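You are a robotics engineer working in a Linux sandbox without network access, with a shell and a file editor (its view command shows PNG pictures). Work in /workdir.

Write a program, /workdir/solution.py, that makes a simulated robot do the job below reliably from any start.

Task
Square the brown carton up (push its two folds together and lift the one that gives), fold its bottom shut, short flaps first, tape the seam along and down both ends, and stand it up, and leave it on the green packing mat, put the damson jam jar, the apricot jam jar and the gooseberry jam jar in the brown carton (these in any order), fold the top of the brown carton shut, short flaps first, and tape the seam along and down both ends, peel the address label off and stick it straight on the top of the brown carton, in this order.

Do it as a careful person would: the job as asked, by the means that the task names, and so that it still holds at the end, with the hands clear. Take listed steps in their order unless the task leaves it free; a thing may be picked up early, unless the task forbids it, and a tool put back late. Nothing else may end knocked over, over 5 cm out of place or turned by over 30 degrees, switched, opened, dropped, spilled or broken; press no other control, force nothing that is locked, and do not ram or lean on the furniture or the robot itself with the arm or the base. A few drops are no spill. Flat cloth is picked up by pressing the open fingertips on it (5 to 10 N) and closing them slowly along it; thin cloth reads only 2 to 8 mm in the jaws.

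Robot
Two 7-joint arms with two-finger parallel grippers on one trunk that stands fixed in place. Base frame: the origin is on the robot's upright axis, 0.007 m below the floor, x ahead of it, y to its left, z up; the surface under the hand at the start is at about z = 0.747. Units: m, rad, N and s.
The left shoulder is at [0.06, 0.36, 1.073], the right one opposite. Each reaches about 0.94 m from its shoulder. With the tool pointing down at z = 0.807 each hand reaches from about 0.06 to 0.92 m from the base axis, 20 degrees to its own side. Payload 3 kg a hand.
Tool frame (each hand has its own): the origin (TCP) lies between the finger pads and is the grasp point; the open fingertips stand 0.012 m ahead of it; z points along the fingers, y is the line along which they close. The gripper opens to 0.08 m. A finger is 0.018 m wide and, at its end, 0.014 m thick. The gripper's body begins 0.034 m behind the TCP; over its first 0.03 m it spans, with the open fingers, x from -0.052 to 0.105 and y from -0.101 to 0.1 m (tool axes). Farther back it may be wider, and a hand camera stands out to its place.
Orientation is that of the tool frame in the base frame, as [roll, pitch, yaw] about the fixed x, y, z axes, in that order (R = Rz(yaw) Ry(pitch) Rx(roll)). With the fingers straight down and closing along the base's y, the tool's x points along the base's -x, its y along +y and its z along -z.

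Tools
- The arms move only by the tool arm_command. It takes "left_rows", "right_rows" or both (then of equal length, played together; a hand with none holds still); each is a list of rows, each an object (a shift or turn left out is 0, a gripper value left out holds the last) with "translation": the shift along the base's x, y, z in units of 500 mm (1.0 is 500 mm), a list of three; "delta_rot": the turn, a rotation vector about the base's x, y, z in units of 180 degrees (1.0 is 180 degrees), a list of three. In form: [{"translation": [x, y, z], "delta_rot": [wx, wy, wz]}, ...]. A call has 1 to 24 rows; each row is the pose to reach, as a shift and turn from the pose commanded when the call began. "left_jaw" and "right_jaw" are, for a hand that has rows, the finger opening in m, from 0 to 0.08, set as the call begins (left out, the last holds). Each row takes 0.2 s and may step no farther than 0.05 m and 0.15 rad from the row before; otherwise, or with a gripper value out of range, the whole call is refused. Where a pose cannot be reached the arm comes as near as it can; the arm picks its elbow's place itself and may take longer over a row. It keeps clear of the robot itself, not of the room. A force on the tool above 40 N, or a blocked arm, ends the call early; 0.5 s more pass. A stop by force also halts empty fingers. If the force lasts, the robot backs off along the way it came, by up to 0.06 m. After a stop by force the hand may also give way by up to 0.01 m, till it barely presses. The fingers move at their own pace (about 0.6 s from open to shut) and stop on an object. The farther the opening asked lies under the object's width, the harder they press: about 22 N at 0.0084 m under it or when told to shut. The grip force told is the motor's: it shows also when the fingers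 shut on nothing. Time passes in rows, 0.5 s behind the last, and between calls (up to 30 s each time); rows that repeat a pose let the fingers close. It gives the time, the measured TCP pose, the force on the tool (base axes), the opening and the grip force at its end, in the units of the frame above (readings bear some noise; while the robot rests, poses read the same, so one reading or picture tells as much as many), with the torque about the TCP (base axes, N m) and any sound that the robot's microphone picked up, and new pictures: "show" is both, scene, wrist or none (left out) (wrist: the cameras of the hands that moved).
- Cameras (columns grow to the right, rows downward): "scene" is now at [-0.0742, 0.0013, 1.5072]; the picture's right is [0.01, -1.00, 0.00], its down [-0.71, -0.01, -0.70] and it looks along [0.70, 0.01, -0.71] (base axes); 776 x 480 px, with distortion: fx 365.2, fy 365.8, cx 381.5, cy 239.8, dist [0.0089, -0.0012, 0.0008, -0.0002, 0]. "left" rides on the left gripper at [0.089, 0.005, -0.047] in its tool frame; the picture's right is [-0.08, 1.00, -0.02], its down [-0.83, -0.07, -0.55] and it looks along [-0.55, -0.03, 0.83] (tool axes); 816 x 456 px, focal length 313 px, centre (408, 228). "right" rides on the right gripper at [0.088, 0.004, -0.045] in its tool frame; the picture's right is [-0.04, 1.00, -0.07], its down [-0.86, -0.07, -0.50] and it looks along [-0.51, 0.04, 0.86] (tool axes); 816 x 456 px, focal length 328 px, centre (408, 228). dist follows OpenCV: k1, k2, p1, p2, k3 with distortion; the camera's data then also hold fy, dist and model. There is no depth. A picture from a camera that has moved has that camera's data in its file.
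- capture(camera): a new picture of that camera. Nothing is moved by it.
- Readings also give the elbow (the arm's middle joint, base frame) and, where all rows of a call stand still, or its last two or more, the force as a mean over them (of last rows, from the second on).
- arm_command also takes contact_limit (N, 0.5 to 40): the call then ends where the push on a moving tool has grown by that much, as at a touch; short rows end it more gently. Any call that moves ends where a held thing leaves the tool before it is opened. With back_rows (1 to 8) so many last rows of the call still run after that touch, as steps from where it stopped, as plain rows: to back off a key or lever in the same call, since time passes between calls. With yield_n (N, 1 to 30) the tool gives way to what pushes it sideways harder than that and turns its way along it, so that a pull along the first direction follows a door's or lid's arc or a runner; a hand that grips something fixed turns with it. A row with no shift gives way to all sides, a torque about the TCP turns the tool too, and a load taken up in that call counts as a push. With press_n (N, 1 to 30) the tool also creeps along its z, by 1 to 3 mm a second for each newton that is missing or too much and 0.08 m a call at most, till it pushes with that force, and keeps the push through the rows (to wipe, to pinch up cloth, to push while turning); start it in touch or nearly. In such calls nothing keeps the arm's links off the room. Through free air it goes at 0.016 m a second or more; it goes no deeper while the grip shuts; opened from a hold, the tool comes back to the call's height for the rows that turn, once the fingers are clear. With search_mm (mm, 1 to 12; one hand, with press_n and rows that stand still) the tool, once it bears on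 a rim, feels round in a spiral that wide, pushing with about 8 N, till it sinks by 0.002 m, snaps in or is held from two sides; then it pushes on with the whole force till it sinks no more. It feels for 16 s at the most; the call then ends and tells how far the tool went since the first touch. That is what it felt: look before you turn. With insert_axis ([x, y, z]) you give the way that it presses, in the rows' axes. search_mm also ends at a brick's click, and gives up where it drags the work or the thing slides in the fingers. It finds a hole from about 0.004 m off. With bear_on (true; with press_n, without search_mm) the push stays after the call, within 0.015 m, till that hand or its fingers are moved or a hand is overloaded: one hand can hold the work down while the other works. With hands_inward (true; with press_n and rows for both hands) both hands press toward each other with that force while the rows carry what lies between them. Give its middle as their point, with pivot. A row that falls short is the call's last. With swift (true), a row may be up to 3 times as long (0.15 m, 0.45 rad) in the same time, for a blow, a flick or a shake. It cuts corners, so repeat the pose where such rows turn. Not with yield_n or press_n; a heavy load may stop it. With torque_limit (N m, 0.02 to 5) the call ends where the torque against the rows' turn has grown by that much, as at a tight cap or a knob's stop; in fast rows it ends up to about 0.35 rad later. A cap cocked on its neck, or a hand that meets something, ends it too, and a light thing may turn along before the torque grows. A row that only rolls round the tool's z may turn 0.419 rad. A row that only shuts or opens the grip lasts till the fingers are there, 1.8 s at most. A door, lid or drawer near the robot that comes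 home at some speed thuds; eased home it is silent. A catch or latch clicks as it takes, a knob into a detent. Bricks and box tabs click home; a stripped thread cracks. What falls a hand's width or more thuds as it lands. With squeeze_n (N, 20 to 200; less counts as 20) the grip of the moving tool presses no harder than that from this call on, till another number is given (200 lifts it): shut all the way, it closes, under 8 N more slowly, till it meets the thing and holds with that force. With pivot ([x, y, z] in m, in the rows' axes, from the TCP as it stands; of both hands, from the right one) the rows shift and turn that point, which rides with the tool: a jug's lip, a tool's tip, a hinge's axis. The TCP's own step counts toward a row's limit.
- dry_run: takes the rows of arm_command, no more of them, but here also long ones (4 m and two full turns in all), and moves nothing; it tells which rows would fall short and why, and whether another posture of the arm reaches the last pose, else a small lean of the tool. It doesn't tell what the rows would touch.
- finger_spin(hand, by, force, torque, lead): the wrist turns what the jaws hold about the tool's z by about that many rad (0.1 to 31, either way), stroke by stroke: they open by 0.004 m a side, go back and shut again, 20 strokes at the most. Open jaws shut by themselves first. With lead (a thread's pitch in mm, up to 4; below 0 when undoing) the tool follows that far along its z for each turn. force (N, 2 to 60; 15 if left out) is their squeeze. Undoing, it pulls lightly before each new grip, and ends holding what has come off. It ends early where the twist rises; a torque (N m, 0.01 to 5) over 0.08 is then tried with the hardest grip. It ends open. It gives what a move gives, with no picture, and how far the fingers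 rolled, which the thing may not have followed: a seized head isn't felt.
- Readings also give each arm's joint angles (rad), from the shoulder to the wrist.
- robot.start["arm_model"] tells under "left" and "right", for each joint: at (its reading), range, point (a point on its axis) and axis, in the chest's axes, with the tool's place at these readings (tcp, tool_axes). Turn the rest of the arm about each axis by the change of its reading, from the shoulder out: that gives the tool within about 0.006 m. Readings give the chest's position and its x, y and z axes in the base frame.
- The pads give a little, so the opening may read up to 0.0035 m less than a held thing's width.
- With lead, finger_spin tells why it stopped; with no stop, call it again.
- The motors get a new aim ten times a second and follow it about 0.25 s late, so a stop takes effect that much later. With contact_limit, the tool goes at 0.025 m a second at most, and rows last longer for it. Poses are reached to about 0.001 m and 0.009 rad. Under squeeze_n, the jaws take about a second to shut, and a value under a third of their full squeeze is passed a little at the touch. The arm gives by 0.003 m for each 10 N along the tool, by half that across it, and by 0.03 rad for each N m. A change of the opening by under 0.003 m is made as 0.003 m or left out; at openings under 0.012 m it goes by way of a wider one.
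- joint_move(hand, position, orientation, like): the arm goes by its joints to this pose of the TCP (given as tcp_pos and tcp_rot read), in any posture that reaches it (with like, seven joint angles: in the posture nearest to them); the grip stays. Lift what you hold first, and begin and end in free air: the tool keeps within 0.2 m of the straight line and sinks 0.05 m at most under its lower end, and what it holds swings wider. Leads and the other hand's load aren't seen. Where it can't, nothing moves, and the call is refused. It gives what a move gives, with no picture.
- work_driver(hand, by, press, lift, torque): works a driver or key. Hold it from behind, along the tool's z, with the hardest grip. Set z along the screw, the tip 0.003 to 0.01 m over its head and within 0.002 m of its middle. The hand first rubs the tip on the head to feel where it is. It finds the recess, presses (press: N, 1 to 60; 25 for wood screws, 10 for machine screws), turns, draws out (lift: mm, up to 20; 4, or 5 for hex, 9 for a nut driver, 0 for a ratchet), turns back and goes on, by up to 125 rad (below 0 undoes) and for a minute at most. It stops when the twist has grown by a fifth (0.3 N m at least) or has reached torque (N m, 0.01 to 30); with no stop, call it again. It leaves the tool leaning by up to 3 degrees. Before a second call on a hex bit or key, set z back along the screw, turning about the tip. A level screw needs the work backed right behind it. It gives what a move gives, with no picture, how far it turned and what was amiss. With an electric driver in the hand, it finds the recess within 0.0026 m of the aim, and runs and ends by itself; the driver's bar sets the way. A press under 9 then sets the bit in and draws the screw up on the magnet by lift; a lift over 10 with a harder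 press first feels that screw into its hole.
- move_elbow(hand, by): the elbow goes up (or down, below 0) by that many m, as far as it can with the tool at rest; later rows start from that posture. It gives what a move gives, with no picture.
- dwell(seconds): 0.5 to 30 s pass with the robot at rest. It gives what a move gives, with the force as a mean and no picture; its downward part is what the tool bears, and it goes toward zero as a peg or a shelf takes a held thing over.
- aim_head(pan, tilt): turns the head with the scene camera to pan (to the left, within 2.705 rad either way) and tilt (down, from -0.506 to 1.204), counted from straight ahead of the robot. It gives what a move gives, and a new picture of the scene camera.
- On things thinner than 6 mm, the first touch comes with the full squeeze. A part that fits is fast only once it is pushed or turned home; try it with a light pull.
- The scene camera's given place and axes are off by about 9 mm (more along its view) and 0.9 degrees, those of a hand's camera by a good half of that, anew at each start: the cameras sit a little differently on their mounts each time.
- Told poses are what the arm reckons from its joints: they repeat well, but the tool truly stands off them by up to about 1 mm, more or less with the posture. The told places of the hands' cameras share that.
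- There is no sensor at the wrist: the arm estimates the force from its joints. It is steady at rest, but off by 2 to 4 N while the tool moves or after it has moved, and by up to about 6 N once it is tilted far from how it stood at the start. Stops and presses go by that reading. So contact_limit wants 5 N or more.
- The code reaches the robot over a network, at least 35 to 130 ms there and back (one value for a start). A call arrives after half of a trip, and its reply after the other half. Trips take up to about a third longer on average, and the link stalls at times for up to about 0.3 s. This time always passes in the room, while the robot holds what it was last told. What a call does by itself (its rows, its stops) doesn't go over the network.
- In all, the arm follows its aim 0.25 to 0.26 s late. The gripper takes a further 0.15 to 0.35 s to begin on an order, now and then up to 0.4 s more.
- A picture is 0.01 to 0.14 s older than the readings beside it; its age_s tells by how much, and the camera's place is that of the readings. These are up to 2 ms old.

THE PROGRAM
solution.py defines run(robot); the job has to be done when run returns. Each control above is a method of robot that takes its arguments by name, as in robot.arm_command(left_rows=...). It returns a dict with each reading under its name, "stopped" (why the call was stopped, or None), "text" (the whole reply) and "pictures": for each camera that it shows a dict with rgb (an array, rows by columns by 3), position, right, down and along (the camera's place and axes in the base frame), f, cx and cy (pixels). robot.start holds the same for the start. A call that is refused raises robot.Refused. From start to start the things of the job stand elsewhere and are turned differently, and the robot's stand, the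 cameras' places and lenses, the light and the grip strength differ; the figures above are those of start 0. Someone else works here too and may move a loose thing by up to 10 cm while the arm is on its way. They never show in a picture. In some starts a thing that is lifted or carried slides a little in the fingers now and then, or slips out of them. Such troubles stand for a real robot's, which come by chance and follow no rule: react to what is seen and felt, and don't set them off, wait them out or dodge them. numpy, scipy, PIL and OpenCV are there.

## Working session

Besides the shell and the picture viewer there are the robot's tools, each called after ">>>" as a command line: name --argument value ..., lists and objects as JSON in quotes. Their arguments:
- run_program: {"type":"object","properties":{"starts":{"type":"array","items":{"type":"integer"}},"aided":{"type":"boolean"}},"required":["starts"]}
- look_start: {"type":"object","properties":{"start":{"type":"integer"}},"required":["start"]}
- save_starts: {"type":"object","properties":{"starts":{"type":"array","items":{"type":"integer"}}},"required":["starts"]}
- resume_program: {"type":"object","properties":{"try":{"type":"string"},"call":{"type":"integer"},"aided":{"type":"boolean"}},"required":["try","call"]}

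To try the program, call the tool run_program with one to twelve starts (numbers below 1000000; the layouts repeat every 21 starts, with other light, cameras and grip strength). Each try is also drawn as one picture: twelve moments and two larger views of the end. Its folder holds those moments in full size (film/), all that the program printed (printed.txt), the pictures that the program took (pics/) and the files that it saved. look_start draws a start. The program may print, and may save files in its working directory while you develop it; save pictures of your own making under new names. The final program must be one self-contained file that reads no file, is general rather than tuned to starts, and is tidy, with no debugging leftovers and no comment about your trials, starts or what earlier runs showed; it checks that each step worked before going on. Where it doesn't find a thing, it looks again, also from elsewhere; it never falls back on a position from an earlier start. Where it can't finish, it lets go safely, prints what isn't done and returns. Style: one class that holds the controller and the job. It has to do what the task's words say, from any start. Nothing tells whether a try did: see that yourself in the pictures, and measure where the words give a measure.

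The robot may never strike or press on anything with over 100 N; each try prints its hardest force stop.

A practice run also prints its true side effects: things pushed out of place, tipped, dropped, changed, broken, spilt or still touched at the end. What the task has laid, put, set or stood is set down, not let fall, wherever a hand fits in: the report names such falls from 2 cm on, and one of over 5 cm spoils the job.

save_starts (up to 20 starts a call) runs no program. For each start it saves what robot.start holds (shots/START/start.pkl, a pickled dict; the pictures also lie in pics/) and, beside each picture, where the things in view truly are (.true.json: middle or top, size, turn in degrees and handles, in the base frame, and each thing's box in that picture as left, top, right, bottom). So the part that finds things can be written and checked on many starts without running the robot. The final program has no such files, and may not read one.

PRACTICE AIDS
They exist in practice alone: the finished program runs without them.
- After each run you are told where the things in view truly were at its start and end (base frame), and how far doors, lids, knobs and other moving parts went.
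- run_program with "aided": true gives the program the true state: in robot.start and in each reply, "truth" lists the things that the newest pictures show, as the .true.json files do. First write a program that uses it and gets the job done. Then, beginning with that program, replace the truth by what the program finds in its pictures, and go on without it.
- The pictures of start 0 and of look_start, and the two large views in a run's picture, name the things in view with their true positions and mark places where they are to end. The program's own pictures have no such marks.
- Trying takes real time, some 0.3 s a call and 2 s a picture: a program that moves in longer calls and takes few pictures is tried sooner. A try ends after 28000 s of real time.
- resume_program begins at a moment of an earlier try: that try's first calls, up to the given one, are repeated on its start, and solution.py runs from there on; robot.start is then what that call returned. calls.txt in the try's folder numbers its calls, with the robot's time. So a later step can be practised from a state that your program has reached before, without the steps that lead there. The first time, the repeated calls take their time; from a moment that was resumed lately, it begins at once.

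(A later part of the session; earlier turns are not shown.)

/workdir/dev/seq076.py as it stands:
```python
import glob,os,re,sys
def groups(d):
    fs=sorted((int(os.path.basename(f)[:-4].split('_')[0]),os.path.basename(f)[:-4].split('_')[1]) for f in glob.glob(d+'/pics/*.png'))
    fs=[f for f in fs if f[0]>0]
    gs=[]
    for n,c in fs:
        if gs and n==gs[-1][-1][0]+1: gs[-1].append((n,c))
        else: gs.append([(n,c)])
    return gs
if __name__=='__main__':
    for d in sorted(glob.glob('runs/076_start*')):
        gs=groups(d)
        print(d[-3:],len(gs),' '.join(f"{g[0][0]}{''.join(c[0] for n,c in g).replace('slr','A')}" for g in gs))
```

View /workdir/dev/pics/v_far.png

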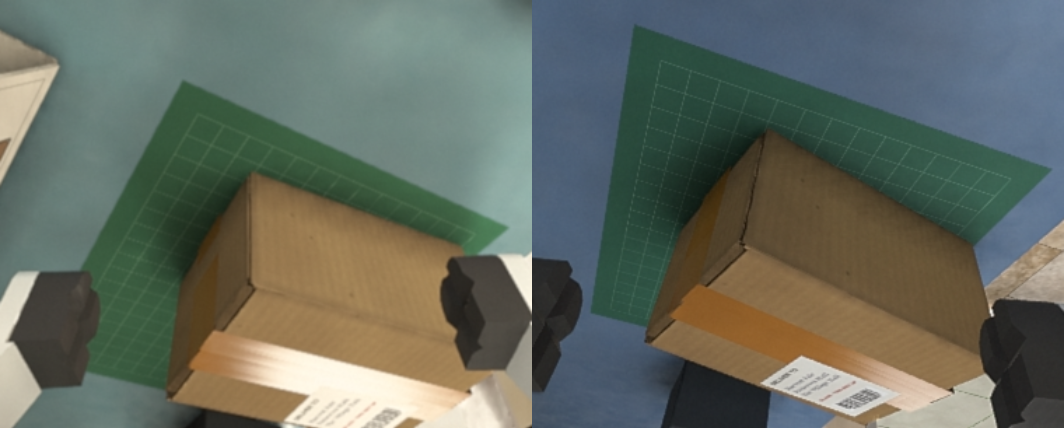

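>>> run_program --starts '[147,149,150,151,152,153,155,156,159,164]'

```text
start 147: the program ran to its end; ended at 931 s after 556 calls; force stops 0; side effects: none; picture: runs/086_start147/film.png
truly, at the start (base frame, m): brown carton middle [0.743, -0.018, 0.749], turned -99.0 degrees; green packing mat top [0.713, -0.044, 0.747], turned -95.0 degrees; damson jam jar middle [0.518, -0.104, 0.779], turned 65.0 degrees; brown carton inside top [0.701, -0.011, 0.82], turned -99.0 degrees; apricot jam jar middle [0.553, -0.331, 0.779], turned 151.0 degrees; gooseberry jam jar middle [0.771, -0.297, 0.779], turned -94.0 degrees; address label middle [0.778, 0.288, 0.822], turned -85.0 degrees; brown carton right bottom flap middle [0.636, -0.173, 0.751], turned to -0.0 degrees (shut 90.0, open 0.0); brown carton back bottom flap middle [0.637, -0.142, 0.757], turned to 0.0 degrees (shut 90.0, open 0.0); brown carton back wall middle [0.72, -0.156, 0.757], turned to 178.0 degrees (shut 90.0, open 0.0); brown carton left bottom flap middle [0.669, 0.025, 0.755], turned to 0.0 degrees (shut 90.0, open 0.0); label feeder middle [0.818, 0.292, 0.784], turned -85.0 degrees; brown carton front bottom flap middle [0.66, -0.004, 0.749], turned to 0.0 degrees (shut 90.0, open 0.0); brown carton left wall middle [0.748, 0.012, 0.755], turned to 2.0 degrees (shut 90.0, open 0.0); brown carton back top flap middle [0.803, -0.17, 0.757], turned to 0.0 degrees (shut 90.0, open 0.0)
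truly, at the end (base frame, m): brown carton middle [0.675, 0.007, 0.797], turned -2.0 degrees; address label middle [0.638, -0.03, 0.847], turned -92.0 degrees; brown carton back top flap middle [0.674, -0.101, 0.845], turned to 90.2 degrees (shut 90.0, open 0.0); brown carton front top flap middle [0.674, -0.029, 0.845], turned to 90.2 degrees (shut 90.0, open 0.0); brown carton back wall middle [0.673, -0.137, 0.797], turned to 90.9 degrees (shut 90.0, open 0.0); brown carton left top flap middle [0.608, -0.062, 0.841], turned to 89.9 degrees (shut 90.0, open 0.0); brown carton right top flap middle [0.74, -0.067, 0.841], turned to 89.9 degrees (shut 90.0, open 0.0); label feeder middle [0.818, 0.292, 0.784], turned -85.0 degrees; brown carton left wall middle [0.572, -0.062, 0.797], turned to 89.1 degrees (shut 90.0, open 0.0); brown carton right wall middle [0.776, -0.068, 0.797], turned to 89.1 degrees (shut 90.0, open 0.0); red tape gun middle [0.828, -0.442, 0.776], turned -12.0 degrees
truly, parts that move: brown carton right bottom flap turns from 90 (shut) to 0 (open) degrees: -0 at the start, -0 to 152.8 on the way, 89.7 at the end; brown carton back bottom flap turns from 90 (shut) to 0 (open) degrees: 0 at the start, -0.1 to 90.4 on the way, 90 at the end; brown carton back wall turns from 90 (shut) to 0 (open) degrees: 178 at the start, 45 to 178 on the way, 90.9 at the end; brown carton left bottom flap turns from 90 (shut) to 0 (open) degrees: 0 at the start, 0 to 148.5 on the way, 89.7 at the end; brown carton front bottom flap turns from 90 (shut) to 0 (open) degrees: 0 at the start, 0 to 90.4 on the way, 90 at the end; brown carton left wall turns from 90 (shut) to 0 (open) degrees: 2 at the start, 2 to 135 on the way, 89.1 at the end; brown carton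 back top flap turns from 90 (shut) to 0 (open) degrees: 0 at the start, -104.2 to 90.3 on the way, 90.2 at the end; brown carton right wall turns from 90 (shut) to 0 (open) degrees: 2 at the start, 2 to 135 on the way, 89.1 at the end
The carton is packed, taped and labelled.

start 149: the program ran to its end; ended at 1004 s after 618 calls; force stops 0; side effects: none; picture: runs/086_start149/film.png
truly, at the start (base frame, m): brown carton middle [0.718, -0.063, 0.746], turned -87.0 degrees; green packing mat top [0.755, -0.143, 0.745], turned -95.0 degrees; damson jam jar middle [0.612, -0.372, 0.777], turned 48.0 degrees; brown carton inside top [0.676, -0.065, 0.818], turned -87.0 degrees; apricot jam jar middle [0.726, -0.4, 0.777], turned -106.0 degrees; gooseberry jam jar middle [0.841, -0.422, 0.777], turned 93.0 degrees; address label middle [0.702, 0.202, 0.82], turned -94.0 degrees; label feeder middle [0.741, 0.199, 0.782], turned -94.0 degrees; brown carton right bottom flap middle [0.646, -0.236, 0.749], turned to -0.0 degrees (shut 90.0, open 0.0); brown carton back bottom flap middle [0.64, -0.206, 0.755], turned to 0.0 degrees (shut 90.0, open 0.0); brown carton left bottom flap middle [0.637, -0.036, 0.753], turned to 0.0 degrees (shut 90.0, open 0.0); red tape gun middle [0.751, -0.549, 0.774], turned -5.0 degrees; brown carton left wall middle [0.716, -0.033, 0.753], turned to 2.0 degrees (shut 90.0, open 0.0); brown carton front bottom flap middle [0.634, -0.067, 0.746], turned to 0.0 degrees (shut 90.0, open 0.0); brown carton right wall middle [0.726, -0.233, 0.749], turned to 2.0 degrees (shut 90.0, open 0.0); brown carton back wall middle [0.724, -0.203, 0.755], turned to 178.0 degrees (shut 90.0, open 0.0)
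truly, at the end (base frame, m): brown carton middle [0.732, -0.031, 0.794], turned -5.0 degrees; address label middle [0.691, -0.064, 0.845], turned -96.0 degrees; label feeder middle [0.741, 0.199, 0.782], turned -94.0 degrees; brown carton back top flap middle [0.721, -0.139, 0.843], turned to 90.2 degrees (shut 90.0, open 0.0); brown carton front top flap middle [0.728, -0.067, 0.843], turned to 90.2 degrees (shut 90.0, open 0.0); brown carton back wall middle [0.718, -0.174, 0.794], turned to 89.9 degrees (shut 90.0, open 0.0); brown carton left top flap middle [0.659, -0.097, 0.839], turned to 89.9 degrees (shut 90.0, open 0.0); brown carton right top flap middle [0.791, -0.109, 0.839], turned to 89.9 degrees (shut 90.0, open 0.0); brown carton left wall middle [0.623, -0.093, 0.794], turned to 90.1 degrees (shut 90.0, open 0.0); red tape gun middle [0.752, -0.551, 0.774], turned -5.0 degrees; brown carton right wall middle [0.826, -0.112, 0.794], turned to 90.1 degrees (shut 90.0, open 0.0)
truly, parts that move: brown carton right bottom flap turns from 90 (shut) to 0 (open) degrees: -0 at the start, -0 to 151.5 on the way, 89.7 at the end; brown carton back bottom flap turns from 90 (shut) to 0 (open) degrees: 0 at the start, -0.5 to 90.4 on the way, 90 at the end; brown carton left bottom flap turns from 90 (shut) to 0 (open) degrees: 0 at the start, 0 to 150.8 on the way, 89.7 at the end; brown carton left wall turns from 90 (shut) to 0 (open) degrees: 2 at the start, 2 to 135 on the way, 90.1 at the end; brown carton front bottom flap turns from 90 (shut) to 0 (open) degrees: 0 at the start, 0 to 90.4 on the way, 90 at the end; brown carton right wall turns from 90 (shut) to 0 (open) degrees: 2 at the start, 2 to 135 on the way, 90.1 at the end; brown carton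 back wall turns from 90 (shut) to 0 (open) degrees: 178 at the start, 45 to 178 on the way, 89.9 at the end; brown carton right top flap turns from 90 (shut) to 0 (open) degrees: -0 at the start, -0.2 to 90 on the way, 89.9 at the end
The carton is packed, taped and labelled.

start 150: the program ran to its end; ended at 923 s after 551 calls; force stops 0; side effects: none; picture: runs/086_start150/film.png
truly, at the start (base frame, m): brown carton middle [0.7, 0.054, 0.751], turned -83.0 degrees; green packing mat top [0.711, -0.038, 0.75], turned -93.0 degrees; damson jam jar middle [0.569, -0.276, 0.78], turned -53.0 degrees; brown carton inside top [0.658, 0.049, 0.823], turned -83.0 degrees; apricot jam jar middle [0.543, -0.133, 0.78], turned 35.0 degrees; gooseberry jam jar middle [0.703, -0.263, 0.78], turned 76.0 degrees; address label middle [0.667, 0.258, 0.825], turned -91.0 degrees; label feeder middle [0.707, 0.257, 0.787], turned -91.0 degrees; brown carton back bottom flap middle [0.635, -0.095, 0.76], turned to 0.0 degrees (shut 90.0, open 0.0); brown carton back wall middle [0.718, -0.084, 0.76], turned to 178.0 degrees (shut 90.0, open 0.0); brown carton left bottom flap middle [0.617, 0.074, 0.758], turned to 0.0 degrees (shut 90.0, open 0.0); brown carton front bottom flap middle [0.617, 0.043, 0.751], turned to 0.0 degrees (shut 90.0, open 0.0); brown carton left wall middle [0.696, 0.084, 0.758], turned to 2.0 degrees (shut 90.0, open 0.0); brown carton left top flap middle [0.776, 0.094, 0.758], turned to 0.0 degrees (shut 90.0, open 0.0); brown carton back top flap middle [0.801, -0.074, 0.76], turned to 0.0 degrees (shut 90.0, open 0.0); brown carton front top flap middle [0.783, 0.065, 0.751], turned to 0.0 degrees (shut 90.0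, open 0.0)
truly, at the end (base frame, m): brown carton middle [0.676, 0.007, 0.8], turned -1.0 degrees; address label middle [0.637, -0.029, 0.85], turned -91.0 degrees; brown carton back top flap middle [0.673, -0.101, 0.848], turned to 90.2 degrees (shut 90.0, open 0.0); brown carton front top flap middle [0.675, -0.029, 0.848], turned to 90.2 degrees (shut 90.0, open 0.0); label feeder middle [0.707, 0.257, 0.787], turned -91.0 degrees; brown carton back wall middle [0.673, -0.137, 0.8], turned to 90.0 degrees (shut 90.0, open 0.0); brown carton left top flap middle [0.608, -0.064, 0.844], turned to 89.9 degrees (shut 90.0, open 0.0); red tape gun middle [0.738, -0.446, 0.779], turned 49.0 degrees; brown carton right top flap middle [0.74, -0.066, 0.844], turned to 89.9 degrees (shut 90.0, open 0.0); brown carton left wall middle [0.572, -0.063, 0.8], turned to 90.0 degrees (shut 90.0, open 0.0); brown carton right wall middle [0.776, -0.067, 0.8], turned to 90.0 degrees (shut 90.0, open 0.0); brown carton back bottom flap middle [0.673, -0.101, 0.751], turned to 90.0 degrees (shut 90.0, open 0.0)
truly, parts that move: brown carton back bottom flap turns from 90 (shut) to 0 (open) degrees: 0 at the start, -0.2 to 90.5 on the way, 90 at the end; brown carton back wall turns from 90 (shut) to 0 (open) degrees: 178 at the start, 45 to 178 on the way, 90 at the end; brown carton left bottom flap turns from 90 (shut) to 0 (open) degrees: 0 at the start, 0 to 150.2 on the way, 89.7 at the end; brown carton front bottom flap turns from 90 (shut) to 0 (open) degrees: 0 at the start, 0 to 90.4 on the way, 90 at the end; brown carton left wall turns from 90 (shut) to 0 (open) degrees: 2 at the start, 2 to 135 on the way, 90 at the end; brown carton left top flap turns from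 90 (shut) to 0 (open) degrees: 0 at the start, -105.7 to 90 on the way, 89.9 at the end; brown carton back top flap turns from 90 (shut) to 0 (open) degrees: 0 at the start, -104.7 to 90.3 on the way, 90.2 at the end; brown carton front top flap turns from 90 (shut) to 0 (open) degrees: 0 at the start, -104.6 to 90.3 on the way, 90.2 at the end
The carton is packed, taped and labelled.

start 151: the program ran to its end; ended at 1028 s after 586 calls; force stops 1, the hardest at 40 N; side effects: none; picture: runs/086_start151/film.png
truly, at the start (base frame, m): green packing mat top [0.737, -0.029, 0.743], turned -90.0 degrees; damson jam jar middle [0.593, -0.264, 0.776], turned 98.0 degrees; brown carton inside top [0.685, 0.04, 0.817], turned -90.0 degrees; apricot jam jar middle [0.867, -0.238, 0.776], turned 166.0 degrees; gooseberry jam jar middle [0.765, -0.251, 0.776], turned -152.0 degrees; address label middle [0.668, 0.265, 0.818], turned -90.0 degrees; brown carton right bottom flap middle [0.647, -0.13, 0.747], turned to -0.0 degrees (shut 90.0, open 0.0); brown carton back bottom flap middle [0.643, -0.1, 0.754], turned to 0.0 degrees (shut 90.0, open 0.0); brown carton left bottom flap middle [0.647, 0.071, 0.751], turned to 0.0 degrees (shut 90.0, open 0.0); brown carton front bottom flap middle [0.643, 0.04, 0.745], turned to 0.0 degrees (shut 90.0, open 0.0); label feeder middle [0.708, 0.266, 0.781], turned -90.0 degrees; brown carton right wall middle [0.727, -0.13, 0.747], turned to 2.0 degrees (shut 90.0, open 0.0); brown carton back wall middle [0.727, -0.099, 0.754], turned to 178.0 degrees (shut 90.0, open 0.0); brown carton left wall middle [0.727, 0.071, 0.751], turned to 2.0 degrees (shut 90.0, open 0.0); red tape gun middle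 [0.786, -0.381, 0.772], turned -49.0 degrees; brown carton back top flap middle [0.811, -0.099, 0.754], turned to 0.0 degrees (shut 90.0, open 0.0)
truly, at the end (base frame, m): brown carton middle [0.712, -0.008, 0.793], turned -5.0 degrees; green packing mat top [0.737, -0.029, 0.743], turned -90.0 degrees; address label middle [0.673, -0.042, 0.843], turned -95.0 degrees; brown carton front top flap middle [0.709, -0.044, 0.841], turned to 90.2 degrees (shut 90.0, open 0.0); brown carton back top flap middle [0.704, -0.116, 0.841], turned to 90.2 degrees (shut 90.0, open 0.0); label feeder middle [0.708, 0.266, 0.781], turned -90.0 degrees; brown carton back wall middle [0.701, -0.151, 0.793], turned to 90.7 degrees (shut 90.0, open 0.0); brown carton left top flap middle [0.641, -0.073, 0.838], turned to 89.9 degrees (shut 90.0, open 0.0); red tape gun middle [0.786, -0.38, 0.772], turned -49.0 degrees; brown carton right top flap middle [0.772, -0.086, 0.838], turned to 89.9 degrees (shut 90.0, open 0.0); brown carton left wall middle [0.605, -0.071, 0.793], turned to 89.3 degrees (shut 90.0, open 0.0); brown carton right wall middle [0.808, -0.089, 0.793], turned to 89.3 degrees (shut 90.0, open 0.0)
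truly, parts that move: brown carton right bottom flap turns from 90 (shut) to 0 (open) degrees: -0 at the start, -0 to 149.7 on the way, 89.7 at the end; brown carton back bottom flap turns from 90 (shut) to 0 (open) degrees: 0 at the start, -0.5 to 90.4 on the way, 90 at the end; brown carton left bottom flap turns from 90 (shut) to 0 (open) degrees: 0 at the start, 0 to 151.1 on the way, 89.7 at the end; brown carton front bottom flap turns from 90 (shut) to 0 (open) degrees: 0 at the start, 0 to 90.4 on the way, 90 at the end; brown carton right wall turns from 90 (shut) to 0 (open) degrees: 2 at the start, 2 to 135 on the way, 89.3 at the end; brown carton back wall turns from 90 (shut) to 0 (open) degrees: 178 at the start, 45 to 178 on the way, 90.7 at the end; brown carton left wall turns from 90 (shut) to 0 (open) degrees: 2 at the start, 2 to 135 on the way, 89.3 at the end; brown carton back top flap turns from 90 (shut) to 0 (open) degrees: 0 at the start, -103.2 to 90.3 on the way, 90.2 at the end
The carton is packed, taped and labelled.

start 152: the program ran to its end; ended at 966 s after 591 calls; force stops 0; side effects: none; picture: runs/086_start152/film.png
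truly, at the start (base frame, m): brown carton middle [0.703, 0.12, 0.738], turned -73.0 degrees; green packing mat top [0.723, 0.076, 0.736], turned -90.0 degrees; damson jam jar middle [0.545, -0.048, 0.769], turned 165.0 degrees; brown carton inside top [0.663, 0.108, 0.81], turned -73.0 degrees; apricot jam jar middle [0.559, -0.144, 0.769], turned -129.0 degrees; gooseberry jam jar middle [0.832, -0.142, 0.769], turned 106.0 degrees; address label middle [0.706, 0.353, 0.811], turned -94.0 degrees; red tape gun middle [0.74, -0.27, 0.765], turned 26.0 degrees; label feeder middle [0.746, 0.351, 0.774], turned -94.0 degrees; brown carton back bottom flap middle [0.663, -0.038, 0.747], turned to 0.0 degrees (shut 90.0, open 0.0); brown carton left bottom flap middle [0.618, 0.126, 0.744], turned to 0.0 degrees (shut 90.0, open 0.0); brown carton left wall middle [0.694, 0.149, 0.744], turned to 2.0 degrees (shut 90.0, open 0.0); brown carton back wall middle [0.744, -0.014, 0.747], turned to 178.0 degrees (shut 90.0, open 0.0); brown carton front bottom flap middle [0.623, 0.096, 0.738], turned to 0.0 degrees (shut 90.0, open 0.0); brown carton left top flap middle [0.771, 0.172, 0.744], turned to 0.0 degrees (shut 90.0, open 0.0); brown carton front top flap middle [0.783, 0.144, 0.738], turned to 0.0 degrees (shut 90.0, open 0.0)
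truly, at the end (base frame, m): brown carton middle [0.697, 0.057, 0.786], turned -6.0 degrees; green packing mat top [0.723, 0.076, 0.736], turned -90.0 degrees; address label middle [0.658, 0.023, 0.836], turned -95.0 degrees; brown carton back top flap middle [0.688, -0.051, 0.834], turned to 90.2 degrees (shut 90.0, open 0.0); brown carton front top flap middle [0.694, 0.021, 0.834], turned to 90.2 degrees (shut 90.0, open 0.0); red tape gun middle [0.74, -0.27, 0.765], turned 26.0 degrees; brown carton back wall middle [0.684, -0.086, 0.786], turned to 90.7 degrees (shut 90.0, open 0.0); label feeder middle [0.746, 0.351, 0.774], turned -94.0 degrees; brown carton left top flap middle [0.625, -0.007, 0.831], turned to 89.9 degrees (shut 90.0, open 0.0); brown carton right top flap middle [0.757, -0.022, 0.831], turned to 89.9 degrees (shut 90.0, open 0.0); brown carton left wall middle [0.589, -0.004, 0.786], turned to 89.3 degrees (shut 90.0, open 0.0); brown carton right wall middle [0.792, -0.025, 0.786], turned to 89.3 degrees (shut 90.0, open 0.0)
truly, parts that move: brown carton back bottom flap turns from 90 (shut) to 0 (open) degrees: 0 at the start, -0.2 to 90.4 on the way, 90 at the end; brown carton left bottom flap turns from 90 (shut) to 0 (open) degrees: 0 at the start, 0 to 152.1 on the way, 89.7 at the end; brown carton left wall turns from 90 (shut) to 0 (open) degrees: 2 at the start, 2 to 135 on the way, 89.3 at the end; brown carton back wall turns from 90 (shut) to 0 (open) degrees: 178 at the start, 45 to 178 on the way, 90.7 at the end; brown carton front bottom flap turns from 90 (shut) to 0 (open) degrees: 0 at the start, 0 to 90.4 on the way, 90 at the end; brown carton left top flap turns from 90 (shut) to 0 (open) degrees: 0 at the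 start, -106.2 to 90 on the way, 89.9 at the end; brown carton front top flap turns from 90 (shut) to 0 (open) degrees: 0 at the start, -103.4 to 90.3 on the way, 90.2 at the end; brown carton back top flap turns from 90 (shut) to 0 (open) degrees: 0 at the start, -105.8 to 90.3 on the way, 90.2 at the end
The carton is packed, taped and labelled.

start 153: the program ran to its end; ended at 1012 s after 590 calls; force stops 0; side effects: none; picture: runs/086_start153/film.png
truly, at the start (base frame, m): brown carton middle [0.746, -0.003, 0.743], turned -95.0 degrees; green packing mat top [0.725, -0.038, 0.741], turned -91.0 degrees; damson jam jar middle [0.557, -0.114, 0.772], turned 89.0 degrees; brown carton inside top [0.704, 0.001, 0.814], turned -95.0 degrees; apricot jam jar middle [0.664, -0.269, 0.772], turned -26.0 degrees; gooseberry jam jar middle [0.908, -0.211, 0.772], turned -105.0 degrees; address label middle [0.698, 0.215, 0.816], turned -95.0 degrees; label feeder middle [0.737, 0.211, 0.778], turned -95.0 degrees; brown carton left bottom flap middle [0.669, 0.034, 0.749], turned to 0.0 degrees (shut 90.0, open 0.0); brown carton front bottom flap middle [0.662, 0.004, 0.743], turned to 0.0 degrees (shut 90.0, open 0.0); brown carton left wall middle [0.748, 0.027, 0.749], turned to 2.0 degrees (shut 90.0, open 0.0); brown carton right bottom flap middle [0.652, -0.166, 0.745], turned to -0.0 degrees (shut 90.0, open 0.0); brown carton back bottom flap middle [0.651, -0.135, 0.752], turned to 0.0 degrees (shut 90.0, open 0.0); brown carton left top flap middle [0.828, 0.02, 0.749], turned to 0.0 degrees (shut 90.0, open 0.0); brown carton front top flap middle [0.829, -0.01, 0.743], turned to 0.0 degrees (shut 90.0, open 0.0);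 brown carton back wall middle [0.734, -0.142, 0.752], turned to 178.0 degrees (shut 90.0, open 0.0)
truly, at the end (base frame, m): brown carton middle [0.693, 0.001, 0.791], turned -3.0 degrees; address label middle [0.652, -0.035, 0.841], turned -93.0 degrees; label feeder middle [0.737, 0.211, 0.778], turned -95.0 degrees; brown carton front top flap middle [0.691, -0.035, 0.839], turned to 90.2 degrees (shut 90.0, open 0.0); brown carton back top flap middle [0.687, -0.107, 0.839], turned to 90.2 degrees (shut 90.0, open 0.0); brown carton back wall middle [0.685, -0.142, 0.791], turned to 90.0 degrees (shut 90.0, open 0.0); brown carton left top flap middle [0.623, -0.067, 0.835], turned to 89.9 degrees (shut 90.0, open 0.0); brown carton right top flap middle [0.755, -0.074, 0.835], turned to 89.9 degrees (shut 90.0, open 0.0); red tape gun middle [0.813, -0.41, 0.77], turned 40.0 degrees; brown carton left wall middle [0.587, -0.065, 0.791], turned to 90.0 degrees (shut 90.0, open 0.0); brown carton right wall middle [0.79, -0.076, 0.791], turned to 90.0 degrees (shut 90.0, open 0.0)
truly, parts that move: brown carton left bottom flap turns from 90 (shut) to 0 (open) degrees: 0 at the start, 0 to 151.5 on the way, 89.7 at the end; brown carton front bottom flap turns from 90 (shut) to 0 (open) degrees: 0 at the start, 0 to 90.5 on the way, 90 at the end; brown carton left wall turns from 90 (shut) to 0 (open) degrees: 2 at the start, 2 to 135 on the way, 90 at the end; brown carton right bottom flap turns from 90 (shut) to 0 (open) degrees: -0 at the start, -0 to 152.1 on the way, 89.7 at the end; brown carton back bottom flap turns from 90 (shut) to 0 (open) degrees: 0 at the start, 0 to 90.5 on the way, 90 at the end; brown carton left top flap turns from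 90 (shut) to 0 (open) degrees: 0 at the start, -105.6 to 90.2 on the way, 89.9 at the end; brown carton front top flap turns from 90 (shut) to 0 (open) degrees: 0 at the start, -100.5 to 90.3 on the way, 90.2 at the end; brown carton back wall turns from 90 (shut) to 0 (open) degrees: 178 at the start, 45 to 178 on the way, 90 at the end
The carton is packed, taped and labelled.

start 155: the program ran to its end; ended at 952 s after 576 calls; force stops 0; side effects: none; picture: runs/086_start155/film.png
truly, at the start (base frame, m): brown carton middle [0.704, 0.034, 0.732], turned -114.0 degrees; green packing mat top [0.702, -0.071, 0.73], turned -95.0 degrees; damson jam jar middle [0.834, -0.315, 0.762], turned 130.0 degrees; brown carton inside top [0.665, 0.051, 0.804], turned -114.0 degrees; apricot jam jar middle [0.629, -0.287, 0.762], turned 12.0 degrees; gooseberry jam jar middle [0.745, -0.276, 0.762], turned -61.0 degrees; address label middle [0.75, 0.24, 0.805], turned -65.0 degrees; brown carton left bottom flap middle [0.643, 0.094, 0.738], turned to 0.0 degrees (shut 90.0, open 0.0); brown carton front bottom flap middle [0.627, 0.068, 0.732], turned to 0.0 degrees (shut 90.0, open 0.0); label feeder middle [0.786, 0.256, 0.768], turned -65.0 degrees; brown carton left wall middle [0.716, 0.061, 0.738], turned to 2.0 degrees (shut 90.0, open 0.0); brown carton right top flap middle [0.708, -0.154, 0.734], turned to -0.0 degrees (shut 90.0, open 0.0); brown carton right wall middle [0.635, -0.122, 0.734], turned to 2.0 degrees (shut 90.0, open 0.0); red tape gun middle [0.676, -0.482, 0.759], turned 6.0 degrees; brown carton left top flap middle [0.789, 0.029, 0.738], turned to 0.0 degrees (shut 90.0, open 0.0); brown carton back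 top flap middle [0.724, -0.128, 0.741], turned to 0.0 degrees (shut 90.0, open 0.0)
truly, at the end (base frame, m): brown carton middle [0.674, 0.008, 0.78], turned -1.0 degrees; address label middle [0.636, -0.028, 0.83], turned -92.0 degrees; brown carton back top flap middle [0.672, -0.1, 0.828], turned to 90.2 degrees (shut 90.0, open 0.0); brown carton front top flap middle [0.673, -0.027, 0.828], turned to 90.2 degrees (shut 90.0, open 0.0); brown carton back wall middle [0.672, -0.135, 0.78], turned to 90.6 degrees (shut 90.0, open 0.0); label feeder middle [0.786, 0.256, 0.768], turned -65.0 degrees; brown carton left top flap middle [0.606, -0.062, 0.825], turned to 89.9 degrees (shut 90.0, open 0.0); brown carton right top flap middle [0.739, -0.065, 0.825], turned to 89.9 degrees (shut 90.0, open 0.0); red tape gun middle [0.677, -0.482, 0.759], turned 5.0 degrees; brown carton left wall middle [0.571, -0.061, 0.78], turned to 89.4 degrees (shut 90.0, open 0.0); brown carton right wall middle [0.774, -0.066, 0.78], turned to 89.4 degrees (shut 90.0, open 0.0)
truly, parts that move: brown carton left bottom flap turns from 90 (shut) to 0 (open) degrees: 0 at the start, 0 to 151.7 on the way, 89.7 at the end; brown carton front bottom flap turns from 90 (shut) to 0 (open) degrees: 0 at the start, 0 to 90.4 on the way, 90.1 at the end; brown carton left wall turns from 90 (shut) to 0 (open) degrees: 2 at the start, 2 to 135 on the way, 89.4 at the end; brown carton right top flap turns from 90 (shut) to 0 (open) degrees: -0 at the start, -0.1 to 90 on the way, 89.9 at the end; brown carton right wall turns from 90 (shut) to 0 (open) degrees: 2 at the start, 2 to 135 on the way, 89.4 at the end; brown carton left top flap turns from 90 (shut) to 0 (open) degrees: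 0 at the start, -105.7 to 90 on the way, 89.9 at the end; brown carton back top flap turns from 90 (shut) to 0 (open) degrees: 0 at the start, -103.3 to 90.3 on the way, 90.2 at the end; brown carton back wall turns from 90 (shut) to 0 (open) degrees: 178 at the start, 45 to 178 on the way, 90.6 at the end
The carton is packed, taped and labelled.

start 156: the program ran to its end; ended at 1004 s after 575 calls; force stops 1, the hardest at 40 N; side effects: none; picture: runs/086_start156/film.png
truly, at the start (base frame, m): brown carton middle [0.683, -0.007, 0.74], turned -84.0 degrees; green packing mat top [0.713, -0.11, 0.738], turned -94.0 degrees; damson jam jar middle [0.549, -0.326, 0.77], turned -116.0 degrees; brown carton inside top [0.641, -0.011, 0.812], turned -84.0 degrees; apricot jam jar middle [0.641, -0.34, 0.77], turned -97.0 degrees; gooseberry jam jar middle [0.726, -0.353, 0.77], turned 58.0 degrees; address label middle [0.719, 0.229, 0.814], turned -131.0 degrees; label feeder middle [0.748, 0.203, 0.776], turned -131.0 degrees; brown carton left wall middle [0.68, 0.023, 0.747], turned to 2.0 degrees (shut 90.0, open 0.0); brown carton left bottom flap middle [0.6, 0.015, 0.747], turned to 0.0 degrees (shut 90.0, open 0.0); brown carton left top flap middle [0.759, 0.032, 0.747], turned to 0.0 degrees (shut 90.0, open 0.0); red tape gun middle [0.715, -0.501, 0.767], turned 58.0 degrees; brown carton front bottom flap middle [0.6, -0.016, 0.74], turned to 0.0 degrees (shut 90.0, open 0.0); brown carton front top flap middle [0.766, 0.002, 0.74], turned to 0.0 degrees (shut 90.0, open 0.0); brown carton right bottom flap middle [0.622, -0.184, 0.743], turned to -0.0 degrees (shut 90.0, open 0.0); brown carton back bottom flap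 middle [0.614, -0.155, 0.749], turned to 0.0 degrees (shut 90.0, open 0.0)
truly, at the end (base frame, m): brown carton middle [0.685, -0.028, 0.788], turned -3.0 degrees; address label middle [0.646, -0.062, 0.838], turned -92.0 degrees; brown carton front top flap middle [0.683, -0.064, 0.836], turned to 90.2 degrees (shut 90.0, open 0.0); brown carton back top flap middle [0.682, -0.136, 0.836], turned to 90.2 degrees (shut 90.0, open 0.0); label feeder middle [0.748, 0.203, 0.776], turned -131.0 degrees; brown carton back wall middle [0.681, -0.172, 0.788], turned to 90.9 degrees (shut 90.0, open 0.0); brown carton left top flap middle [0.617, -0.097, 0.833], turned to 89.9 degrees (shut 90.0, open 0.0); red tape gun middle [0.714, -0.5, 0.767], turned 58.0 degrees; brown carton right top flap middle [0.749, -0.104, 0.833], turned to 89.9 degrees (shut 90.0, open 0.0); brown carton left wall middle [0.581, -0.096, 0.788], turned to 89.1 degrees (shut 90.0, open 0.0); brown carton right wall middle [0.785, -0.105, 0.788], turned to 89.1 degrees (shut 90.0, open 0.0)
truly, parts that move: brown carton left wall turns from 90 (shut) to 0 (open) degrees: 2 at the start, 2 to 135 on the way, 89.1 at the end; brown carton left bottom flap turns from 90 (shut) to 0 (open) degrees: 0 at the start, 0 to 151.2 on the way, 89.7 at the end; brown carton left top flap turns from 90 (shut) to 0 (open) degrees: 0 at the start, -105.4 to 90.1 on the way, 89.9 at the end; brown carton front bottom flap turns from 90 (shut) to 0 (open) degrees: 0 at the start, 0 to 90.4 on the way, 90 at the end; brown carton front top flap turns from 90 (shut) to 0 (open) degrees: 0 at the start, -102.9 to 90.3 on the way, 90.2 at the end; brown carton right bottom flap turns from 90 (shut) to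 0 (open) degrees: -0 at the start, -0 to 151.4 on the way, 89.7 at the end; brown carton back bottom flap turns from 90 (shut) to 0 (open) degrees: 0 at the start, -0.2 to 90.4 on the way, 90 at the end; brown carton right wall turns from 90 (shut) to 0 (open) degrees: 2 at the start, 2 to 135 on the way, 89.1 at the end
The carton is packed, taped and labelled.

start 159: the program ran to its end; ended at 974 s after 597 calls; force stops 0; side effects: none; picture: runs/086_start159/film.png
truly, at the start (base frame, m): brown carton middle [0.687, -0.117, 0.734], turned -68.0 degrees; green packing mat top [0.744, -0.14, 0.732], turned -95.0 degrees; damson jam jar middle [0.619, -0.431, 0.764], turned -97.0 degrees; brown carton inside top [0.648, -0.132, 0.806], turned -68.0 degrees; apricot jam jar middle [0.742, -0.388, 0.764], turned -30.0 degrees; gooseberry jam jar middle [0.871, -0.391, 0.764], turned 118.0 degrees; address label middle [0.646, 0.184, 0.807], turned -124.0 degrees; label feeder middle [0.679, 0.162, 0.77], turned -124.0 degrees; brown carton back bottom flap middle [0.66, -0.278, 0.743], turned to 0.0 degrees (shut 90.0, open 0.0); brown carton left wall middle [0.676, -0.089, 0.74], turned to 2.0 degrees (shut 90.0, open 0.0); brown carton right bottom flap middle [0.675, -0.304, 0.736], turned to -0.0 degrees (shut 90.0, open 0.0); brown carton left bottom flap middle [0.602, -0.118, 0.74], turned to 0.0 degrees (shut 90.0, open 0.0); brown carton left top flap middle [0.75, -0.059, 0.74], turned to 0.0 degrees (shut 90.0, open 0.0); brown carton front bottom flap middle [0.609, -0.147, 0.734], turned to 0.0 degrees (shut 90.0, open 0.0); brown carton front top flap middle [0.765, -0.086, 0.734], turned to 0.0 degrees (shut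 90.0, open 0.0); brown carton back wall middle [0.738, -0.247, 0.743], turned to 178.0 degrees (shut 90.0, open 0.0)
truly, at the end (base frame, m): brown carton middle [0.713, -0.071, 0.782], turned -3.0 degrees; address label middle [0.676, -0.106, 0.832], turned -92.0 degrees; label feeder middle [0.679, 0.162, 0.77], turned -124.0 degrees; brown carton back top flap middle [0.708, -0.179, 0.83], turned to 90.2 degrees (shut 90.0, open 0.0); brown carton front top flap middle [0.712, -0.107, 0.83], turned to 90.2 degrees (shut 90.0, open 0.0); brown carton back wall middle [0.707, -0.215, 0.782], turned to 89.9 degrees (shut 90.0, open 0.0); brown carton left top flap middle [0.644, -0.14, 0.826], turned to 89.9 degrees (shut 90.0, open 0.0); brown carton right top flap middle [0.776, -0.146, 0.826], turned to 89.9 degrees (shut 90.0, open 0.0); red tape gun middle [0.815, -0.527, 0.761], turned 0.0 degrees; brown carton left wall middle [0.608, -0.139, 0.782], turned to 90.1 degrees (shut 90.0, open 0.0); brown carton right wall middle [0.812, -0.148, 0.782], turned to 90.1 degrees (shut 90.0, open 0.0)
truly, parts that move: brown carton back bottom flap turns from 90 (shut) to 0 (open) degrees: 0 at the start, -0.3 to 90.5 on the way, 90.1 at the end; brown carton left wall turns from 90 (shut) to 0 (open) degrees: 2 at the start, 2 to 135 on the way, 90.1 at the end; brown carton right bottom flap turns from 90 (shut) to 0 (open) degrees: -0 at the start, -0 to 150.2 on the way, 89.7 at the end; brown carton left bottom flap turns from 90 (shut) to 0 (open) degrees: 0 at the start, 0 to 152.3 on the way, 89.7 at the end; brown carton left top flap turns from 90 (shut) to 0 (open) degrees: 0 at the start, -105.5 to 90 on the way, 89.9 at the end; brown carton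 front bottom flap turns from 90 (shut) to 0 (open) degrees: 0 at the start, 0 to 90.5 on the way, 90 at the end; brown carton front top flap turns from 90 (shut) to 0 (open) degrees: 0 at the start, -103.2 to 90.3 on the way, 90.2 at the end; brown carton back wall turns from 90 (shut) to 0 (open) degrees: 178 at the start, 45 to 178 on the way, 89.9 at the end
The carton is packed, taped and labelled.

start 164: the program ran to its end; ended at 775 s after 479 calls; force stops 0; side effects: none; picture: runs/086_start164/film.png
truly, at the start (base frame, m): brown carton middle [0.703, -0.059, 0.732], turned -95.0 degrees; green packing mat top [0.72, -0.108, 0.73], turned -95.0 degrees; damson jam jar middle [0.56, -0.369, 0.761], turned -117.0 degrees; brown carton inside top [0.661, -0.056, 0.804], turned -95.0 degrees; apricot jam jar middle [0.702, -0.331, 0.761], turned -91.0 degrees; gooseberry jam jar middle [0.897, -0.232, 0.761], turned 55.0 degrees; address label middle [0.61, 0.184, 0.805], turned -93.0 degrees; label feeder middle [0.65, 0.182, 0.768], turned -93.0 degrees; brown carton back bottom flap middle [0.609, -0.192, 0.741], turned to 0.0 degrees (shut 90.0, open 0.0); brown carton right bottom flap middle [0.61, -0.222, 0.734], turned to -0.0 degrees (shut 90.0, open 0.0); brown carton left bottom flap middle [0.626, -0.023, 0.738], turned to 0.0 degrees (shut 90.0, open 0.0); brown carton left wall middle [0.706, -0.029, 0.738], turned to 2.0 degrees (shut 90.0, open 0.0); brown carton front bottom flap middle [0.62, -0.052, 0.732], turned to 0.0 degrees (shut 90.0, open 0.0); brown carton back wall middle [0.692, -0.199, 0.741], turned to 178.0 degrees (shut 90.0, open 0.0); brown carton left top flap middle [0.786, -0.036,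 0.738], turned to 0.0 degrees (shut 90.0, open 0.0); brown carton front top flap middle [0.787, -0.066, 0.732], turned to 0.0 degrees (shut 90.0, open 0.0)
truly, at the end (base frame, m): brown carton middle [0.689, -0.029, 0.78], turned -2.0 degrees; gooseberry jam jar middle [0.729, -0.125, 0.768], turned 84.0 degrees; address label middle [0.61, 0.184, 0.805], turned -93.0 degrees; red tape gun middle [0.852, -0.495, 0.759], turned -62.0 degrees; pectin box middle [1.079, -0.657, 0.791], turned -56.0 degrees; wax discs pot middle [1.112, -0.554, 0.751], turned -31.0 degrees; brown carton back top flap middle [0.686, -0.147, 0.853], turned to 46.0 degrees (shut 90.0, open 0.0); brown carton back wall middle [0.685, -0.173, 0.78], turned to 90.4 degrees (shut 90.0, open 0.0); brown carton front top flap middle [0.688, -0.055, 0.853], turned to 46.3 degrees (shut 90.0, open 0.0); brown carton right top flap middle [0.753, -0.104, 0.826], turned to 86.6 degrees (shut 90.0, open 0.0); label feeder middle [0.65, 0.182, 0.768], turned -93.0 degrees; brown carton right wall middle [0.789, -0.105, 0.78], turned to 89.6 degrees (shut 90.0, open 0.0); brown carton left top flap middle [0.621, -0.099, 0.826], turned to 86.6 degrees (shut 90.0, open 0.0); leaflet middle [1.093, -0.127, 0.863], turned -102.0 degrees
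truly, parts that move: brown carton back bottom flap turns from 90 (shut) to 0 (open) degrees: 0 at the start, -0.3 to 90.4 on the way, 90.1 at the end; brown carton right bottom flap turns from 90 (shut) to 0 (open) degrees: -0 at the start, -0 to 151.3 on the way, 89.7 at the end; brown carton left bottom flap turns from 90 (shut) to 0 (open) degrees: 0 at the start, 0 to 150.1 on the way, 89.7 at the end; brown carton left wall turns from 90 (shut) to 0 (open) degrees: 2 at the start, 2 to 135 on the way, 89.6 at the end; brown carton front bottom flap turns from 90 (shut) to 0 (open) degrees: 0 at the start, 0 to 90.4 on the way, 90.1 at the end; brown carton back wall turns from 90 (shut) to 0 (open) degrees: 178 at the start, 45 to 178 on the way, 90.4 at the end; brown carton left top flap turns from 90 (shut) to 0 (open) degrees: 0 at the start, -105.4 to 90.1 on the way, 86.6 at the end; brown carton front top flap turns from 90 (shut) to 0 (open) degrees: 0 at the start, -102.7 to 90.3 on the way, 46.3 at the end
Not done (the tape gun cannot be held): tape its top, stick the label on
```

```bash
cd /workdir; export OMP_NUM_THREADS=1; sed 's/076_/086_/' dev/seq076.py > /tmp/s.py; python3 /tmp/s.py | cut -c1-400; python3 - <<'EOF'
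def rd(p): return [(float(l.split()[1]),l.split(None,3)[3].strip()) for l in open(p)]
a=rd('/workdir/runs/086_start164/calls.txt')
print(' '.join(f"{i+1}:{a[i][1][0]}{a[i][0]-a[i-1][0]:.1f}" for i in range(190,225)))
print(' '.join(f"{i+1}:{a[i][1][0]}{a[i][0]-a[i-1][0]:.1f}" for i in range(440,len(a))))
EOF
tail -32 runs/086_start164/calls.txt | grep -v "s [a-z_]*$"; sed -n 152,175p solution.py; sed -n 224,253p solution.py
```

```text
147 50 4A 9lr 14lr 19lr 25rs 41rs 58rs 75A 83s 99A 104s 140A 146s 157A 164s 174A 179s 190A 195s 205A 211rs 221sl 225s 285A 292s 304A 310s 320A 325s 334A 339s 353A 359rs 374r 380A 386rs 401r 407A 413rs 428r 433A 438s 461A 467rs 477sl 481s 538A 544ls 572A 590A
149 58 4A 9lr 14lr 19lr 25rs 41rs 57rs 75A 83s 99A 104s 140A 146s 157A 164s 174A 179s 190A 195s 205A 211rs 222sl 226s 287A 294s 306A 312s 322A 327s 337A 342s 351A 356s 370A 376rs 391r 397A 403rs 418r 424A 430rs 445r 450A 455s 478A 484rs 498rs 504rs 514sl 518s 577A 583ls 593A 598lr 602lr 606lr 636A 654A
150 50 4A 9lr 14lr 18lr 25rs 41rs 57rs 74A 82s 99A 104s 139A 145s 156A 163s 173A 178s 189A 194s 204A 210rs 221sl 225s 284A 291s 303A 309s 319A 324s 333A 338s 352A 358rs 373r 379A 385rs 400r 406A 412rs 426r 431A 436s 459A 465rs 475sl 479s 535A 541ls 569A 587A
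151 54 4A 9lr 14lr 19lr 25rs 41rs 57rs 75A 83s 100A 105s 136A 141s 157A 163s 174A 181s 191A 196s 207A 212s 222A 228rs 238sl 242s 303A 310s 322A 328s 338A 343s 353A 358s 367A 372s 385A 391rs 406r 412A 418rs 433r 438A 444rs 458r 463A 468s 491A 497rs 507sl 511s 569A 575ls 604A 622A
152 54 4A 9lr 14lr 18lr 25rs 41rs 57rs 75A 83s 101A 109s 125A 130s 165A 171s 182A 189s 199A 204s 215A 220s 230A 236rs 246sl 250s 310A 317s 329A 335s 345A 350s 360A 365s 374A 379s 392A 398rs 412r 418A 424rs 439r 444A 450rs 464r 469A 474s 497A 503rs 513sl 517s 575A 581ls 610A 628A
153 54 4A 9lr 14lr 19lr 25rs 42rs 58rs 76A 84s 100A 108s 122A 127s 161A 167s 178A 185s 195A 200s 211A 216s 226A 232rs 242sl 246s 306A 313s 325A 331s 341A 346s 356A 361s 370A 375s 388A 394rs 409r 415A 421rs 436r 441A 447rs 462r 467A 472s 495A 501rs 511sl 515s 572A 578ls 606A 624A
155 53 5A 10lr 15lr 19l 21r 26rs 42rs 58rs 76A 84s 100A 108s 123A 128s 160A 166s 177A 184s 194A 199s 210A 215s 225A 231rs 241sl 245s 306A 313s 325A 331s 341A 346s 355A 360s 373A 379rs 394r 400A 406rs 421r 427A 433rs 448r 453A 458s 481A 487rs 497sl 501s 559A 565ls 594A 612A
156 52 4A 9lr 14lr 19lr 25rs 41rs 57rs 74A 82s 99A 104s 138A 144s 155A 162s 172A 177s 188A 193s 203A 209rs 220sl 224s 284A 291s 303A 309s 319A 324s 333A 338s 352A 358rs 373r 379A 385rs 400r 406A 412rs 427r 432A 437s 460A 466rs 476sl 480s 538A 544ls 558A 564ls 592A 610A
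159 57 4A 9lr 14lr 18l 20r 25rs 41rs 57rs 75A 83s 101A 106s 142A 148s 159A 166s 176A 181s 192A 197s 207A 213rs 224sl 228s 288A 295s 307A 313s 323A 328s 338A 343s 352A 357s 371A 377rs 392r 398A 404rs 419r 425A 431rs 446r 451A 456s 479A 485rs 495sl 499s 556A 562ls 572A 577lr 581lr 585lr 616A 634A
164 46 4A 9lr 14lr 19lr 25rs 41rs 57rs 75A 83s 100A 108s 123A 128s 159A 165s 176A 183s 193A 198s 209A 214s 224A 230rs 240sl 244s 307A 314s 326A 332s 342A 347s 356A 361s 374A 380rs 395r 401A 407rs 422r 427A 433rs 448r 453A 458s 481A 487rs
191:a4.6 192:d10.5 193:a3.8 194:j1.1 195:j1.9 196:a2.3 197:d1.0 198:c0.1 199:c0.2 200:c0.2 201:j5.9 202:a1.0 203:d1.0 204:c0.1 205:c0.2 206:a1.9 207:a2.0 208:a1.6 209:a1.3 210:a2.6 211:a3.9 212:a1.7 213:d1.1 214:c0.0 215:c0.2 216:j3.9 217:d1.1 218:c0.0 219:a2.1 220:a3.4 221:a4.1 222:a1.8 223:a0.7 224:a0.8 225:a0.7
441:a1.7 442:d10.6 443:a3.9 444:j1.3 445:j1.0 446:a0.8 447:d1.0 448:c0.1 449:c0.1 450:c0.2 451:j5.3 452:a1.1 453:d1.1 454:c0.0 455:c0.2 456:a2.2 457:a0.8 458:a1.1 459:a1.2 460:a2.1 461:a0.7 462:a0.8 463:a1.1 464:a1.2 465:a0.9 466:a1.0 467:a0.7 468:a1.2 469:a0.7 470:a0.9 471:a0.8 472:a0.9 473:a1.1 474:a0.7 475:a1.0 476:a0.7 477:a1.2 478:a0.7 479:a0.9
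    def glide(self, ways, step=0.04, swivel=0.13, jaw=None, softly=False, **options):
        """Takes the hands through their lists of poses together, the last leg softly if so asked.

        Step and swivel are the most for one row.
        """
        paths = {hand: [self.aim[hand]] for hand in ways}
        stages = list(zip(*ways.values()))
        for goals in stages:
            step = 0.002 if softly and goals is stages[-1] else step
            legs = [(path, *path[-1], *self.change(path[-1], goal)) for path, goal in zip(paths.values(), goals)]
            count = int(max(max(np.linalg.norm(shift) / step, np.linalg.norm(twist) / swivel)
                            for *_, shift, twist in legs) * 0.999) + 1
            for path, place, axes, shift, twist in legs:
                path += [(place + k * shift, Rotation.from_rotvec(k * twist).as_matrix() @ axes)
                         for k in np.arange(1, count + 1) / count]
        if jaw is not None:
            options.update({hand + '_jaw': jaw for hand in ways})
        for first in range(1, max(map(len, paths.values())), 24):
            for hand, path in paths.items():
                changes = [self.change(self.aim[hand], pose) for pose in path[first:first + 24]]
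                options[hand + '_rows'] = [{'translation': (shift / 0.5).tolist(), 'delta_rot': (twist / np.pi).tolist()}
                                           for shift, twist in changes]
            self.order(self.robot.arm_command, {hand: path[:first + 24][-1] for hand, path in paths.items()}, options)

    @staticmethod
    def posture(hand, place, axes):
        """Joint angles for a tool pose, with the elbow high and the joints far from their stops; None if too far."""
        def between(a, b, axis):
            return np.arctan2((np.cross(a, b) * axis).sum(1), (a * b).sum(1))

        mirror = vec(1, -SIDE[hand], 1)
        x, z = axes[:, 0] * mirror, axes[:, 2] * mirror
        q7 = np.tile(np.linspace(JOINT_LOW[6], JOINT_HIGH[6], 230), 2)
        crank = np.outer(np.sin(q7), np.cross(z, x)) - np.outer(np.cos(q7), x)
        wrist = place * mirror - 0.207 * z - 0.088 * crank - SHOULDER
        with np.errstate(invalid='ignore', divide='ignore'):
            q4 = 0.467 + np.arccos(((wrist ** 2).sum(1) - 0.3266 ** 2 - 0.3928 ** 2) / (2 * 0.3266 * 0.3928))
            cos, sin = np.cos(q4)[:, None], np.sin(q4)[:, None]
            along, aside = 0.384 + 0.316 * cos + 0.0825 * sin, 0.0825 * (cos - 1) - 0.316 * sin
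            a, b = wrist @ z, (wrist * crank).sum(1)
            q6 = wrap(np.arctan2(b, a) + np.repeat([1, -1], 230) * np.arccos(along[:, 0] / np.hypot(a, b)))
            forearm = np.outer(np.cos(q6), z) + crank * np.sin(q6)[:, None]
            under = (wrist - forearm * along) / aside
            hinge, upper = np.cross(forearm, under), forearm * cos - under * sin
            sign = np.sign((np.cross(Z, upper) * hinge).sum(1))
            q1 = np.arctan2(sign * upper[:, 1], sign * upper[:, 0])
            q3 = between(np.column_stack([-np.sin(q1), np.cos(q1), 0 * q1]), hinge, upper)
            q5 = between(hinge, np.cross(crank, z), forearm)
            angles = np.column_stack([q1, sign * np.arccos(upper[:, 2]), q3, q4, q5, q6, q7])
            margin = np.minimum(angles - JOINT_LOW, JOINT_HIGH - angles).min(1)
        elbow = wrist - 0.384 * forearm + 0.0825 * under
        merit = np.where(margin > 0, elbow[:, 2] + 0.5 * np.minimum(margin, 0.5) - 0.03 * abs(q5), -np.inf)
        return angles[merit.argmax()].tolist() if (margin > 0).any() else None
```

```bash
cd /workdir; python3 -c "
import cv2
i=cv2.imread('runs/086_start164/film.png'); cv2.imwrite('dev/pics/v_164.png',i[400:])"
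```

```text
(no output)
```

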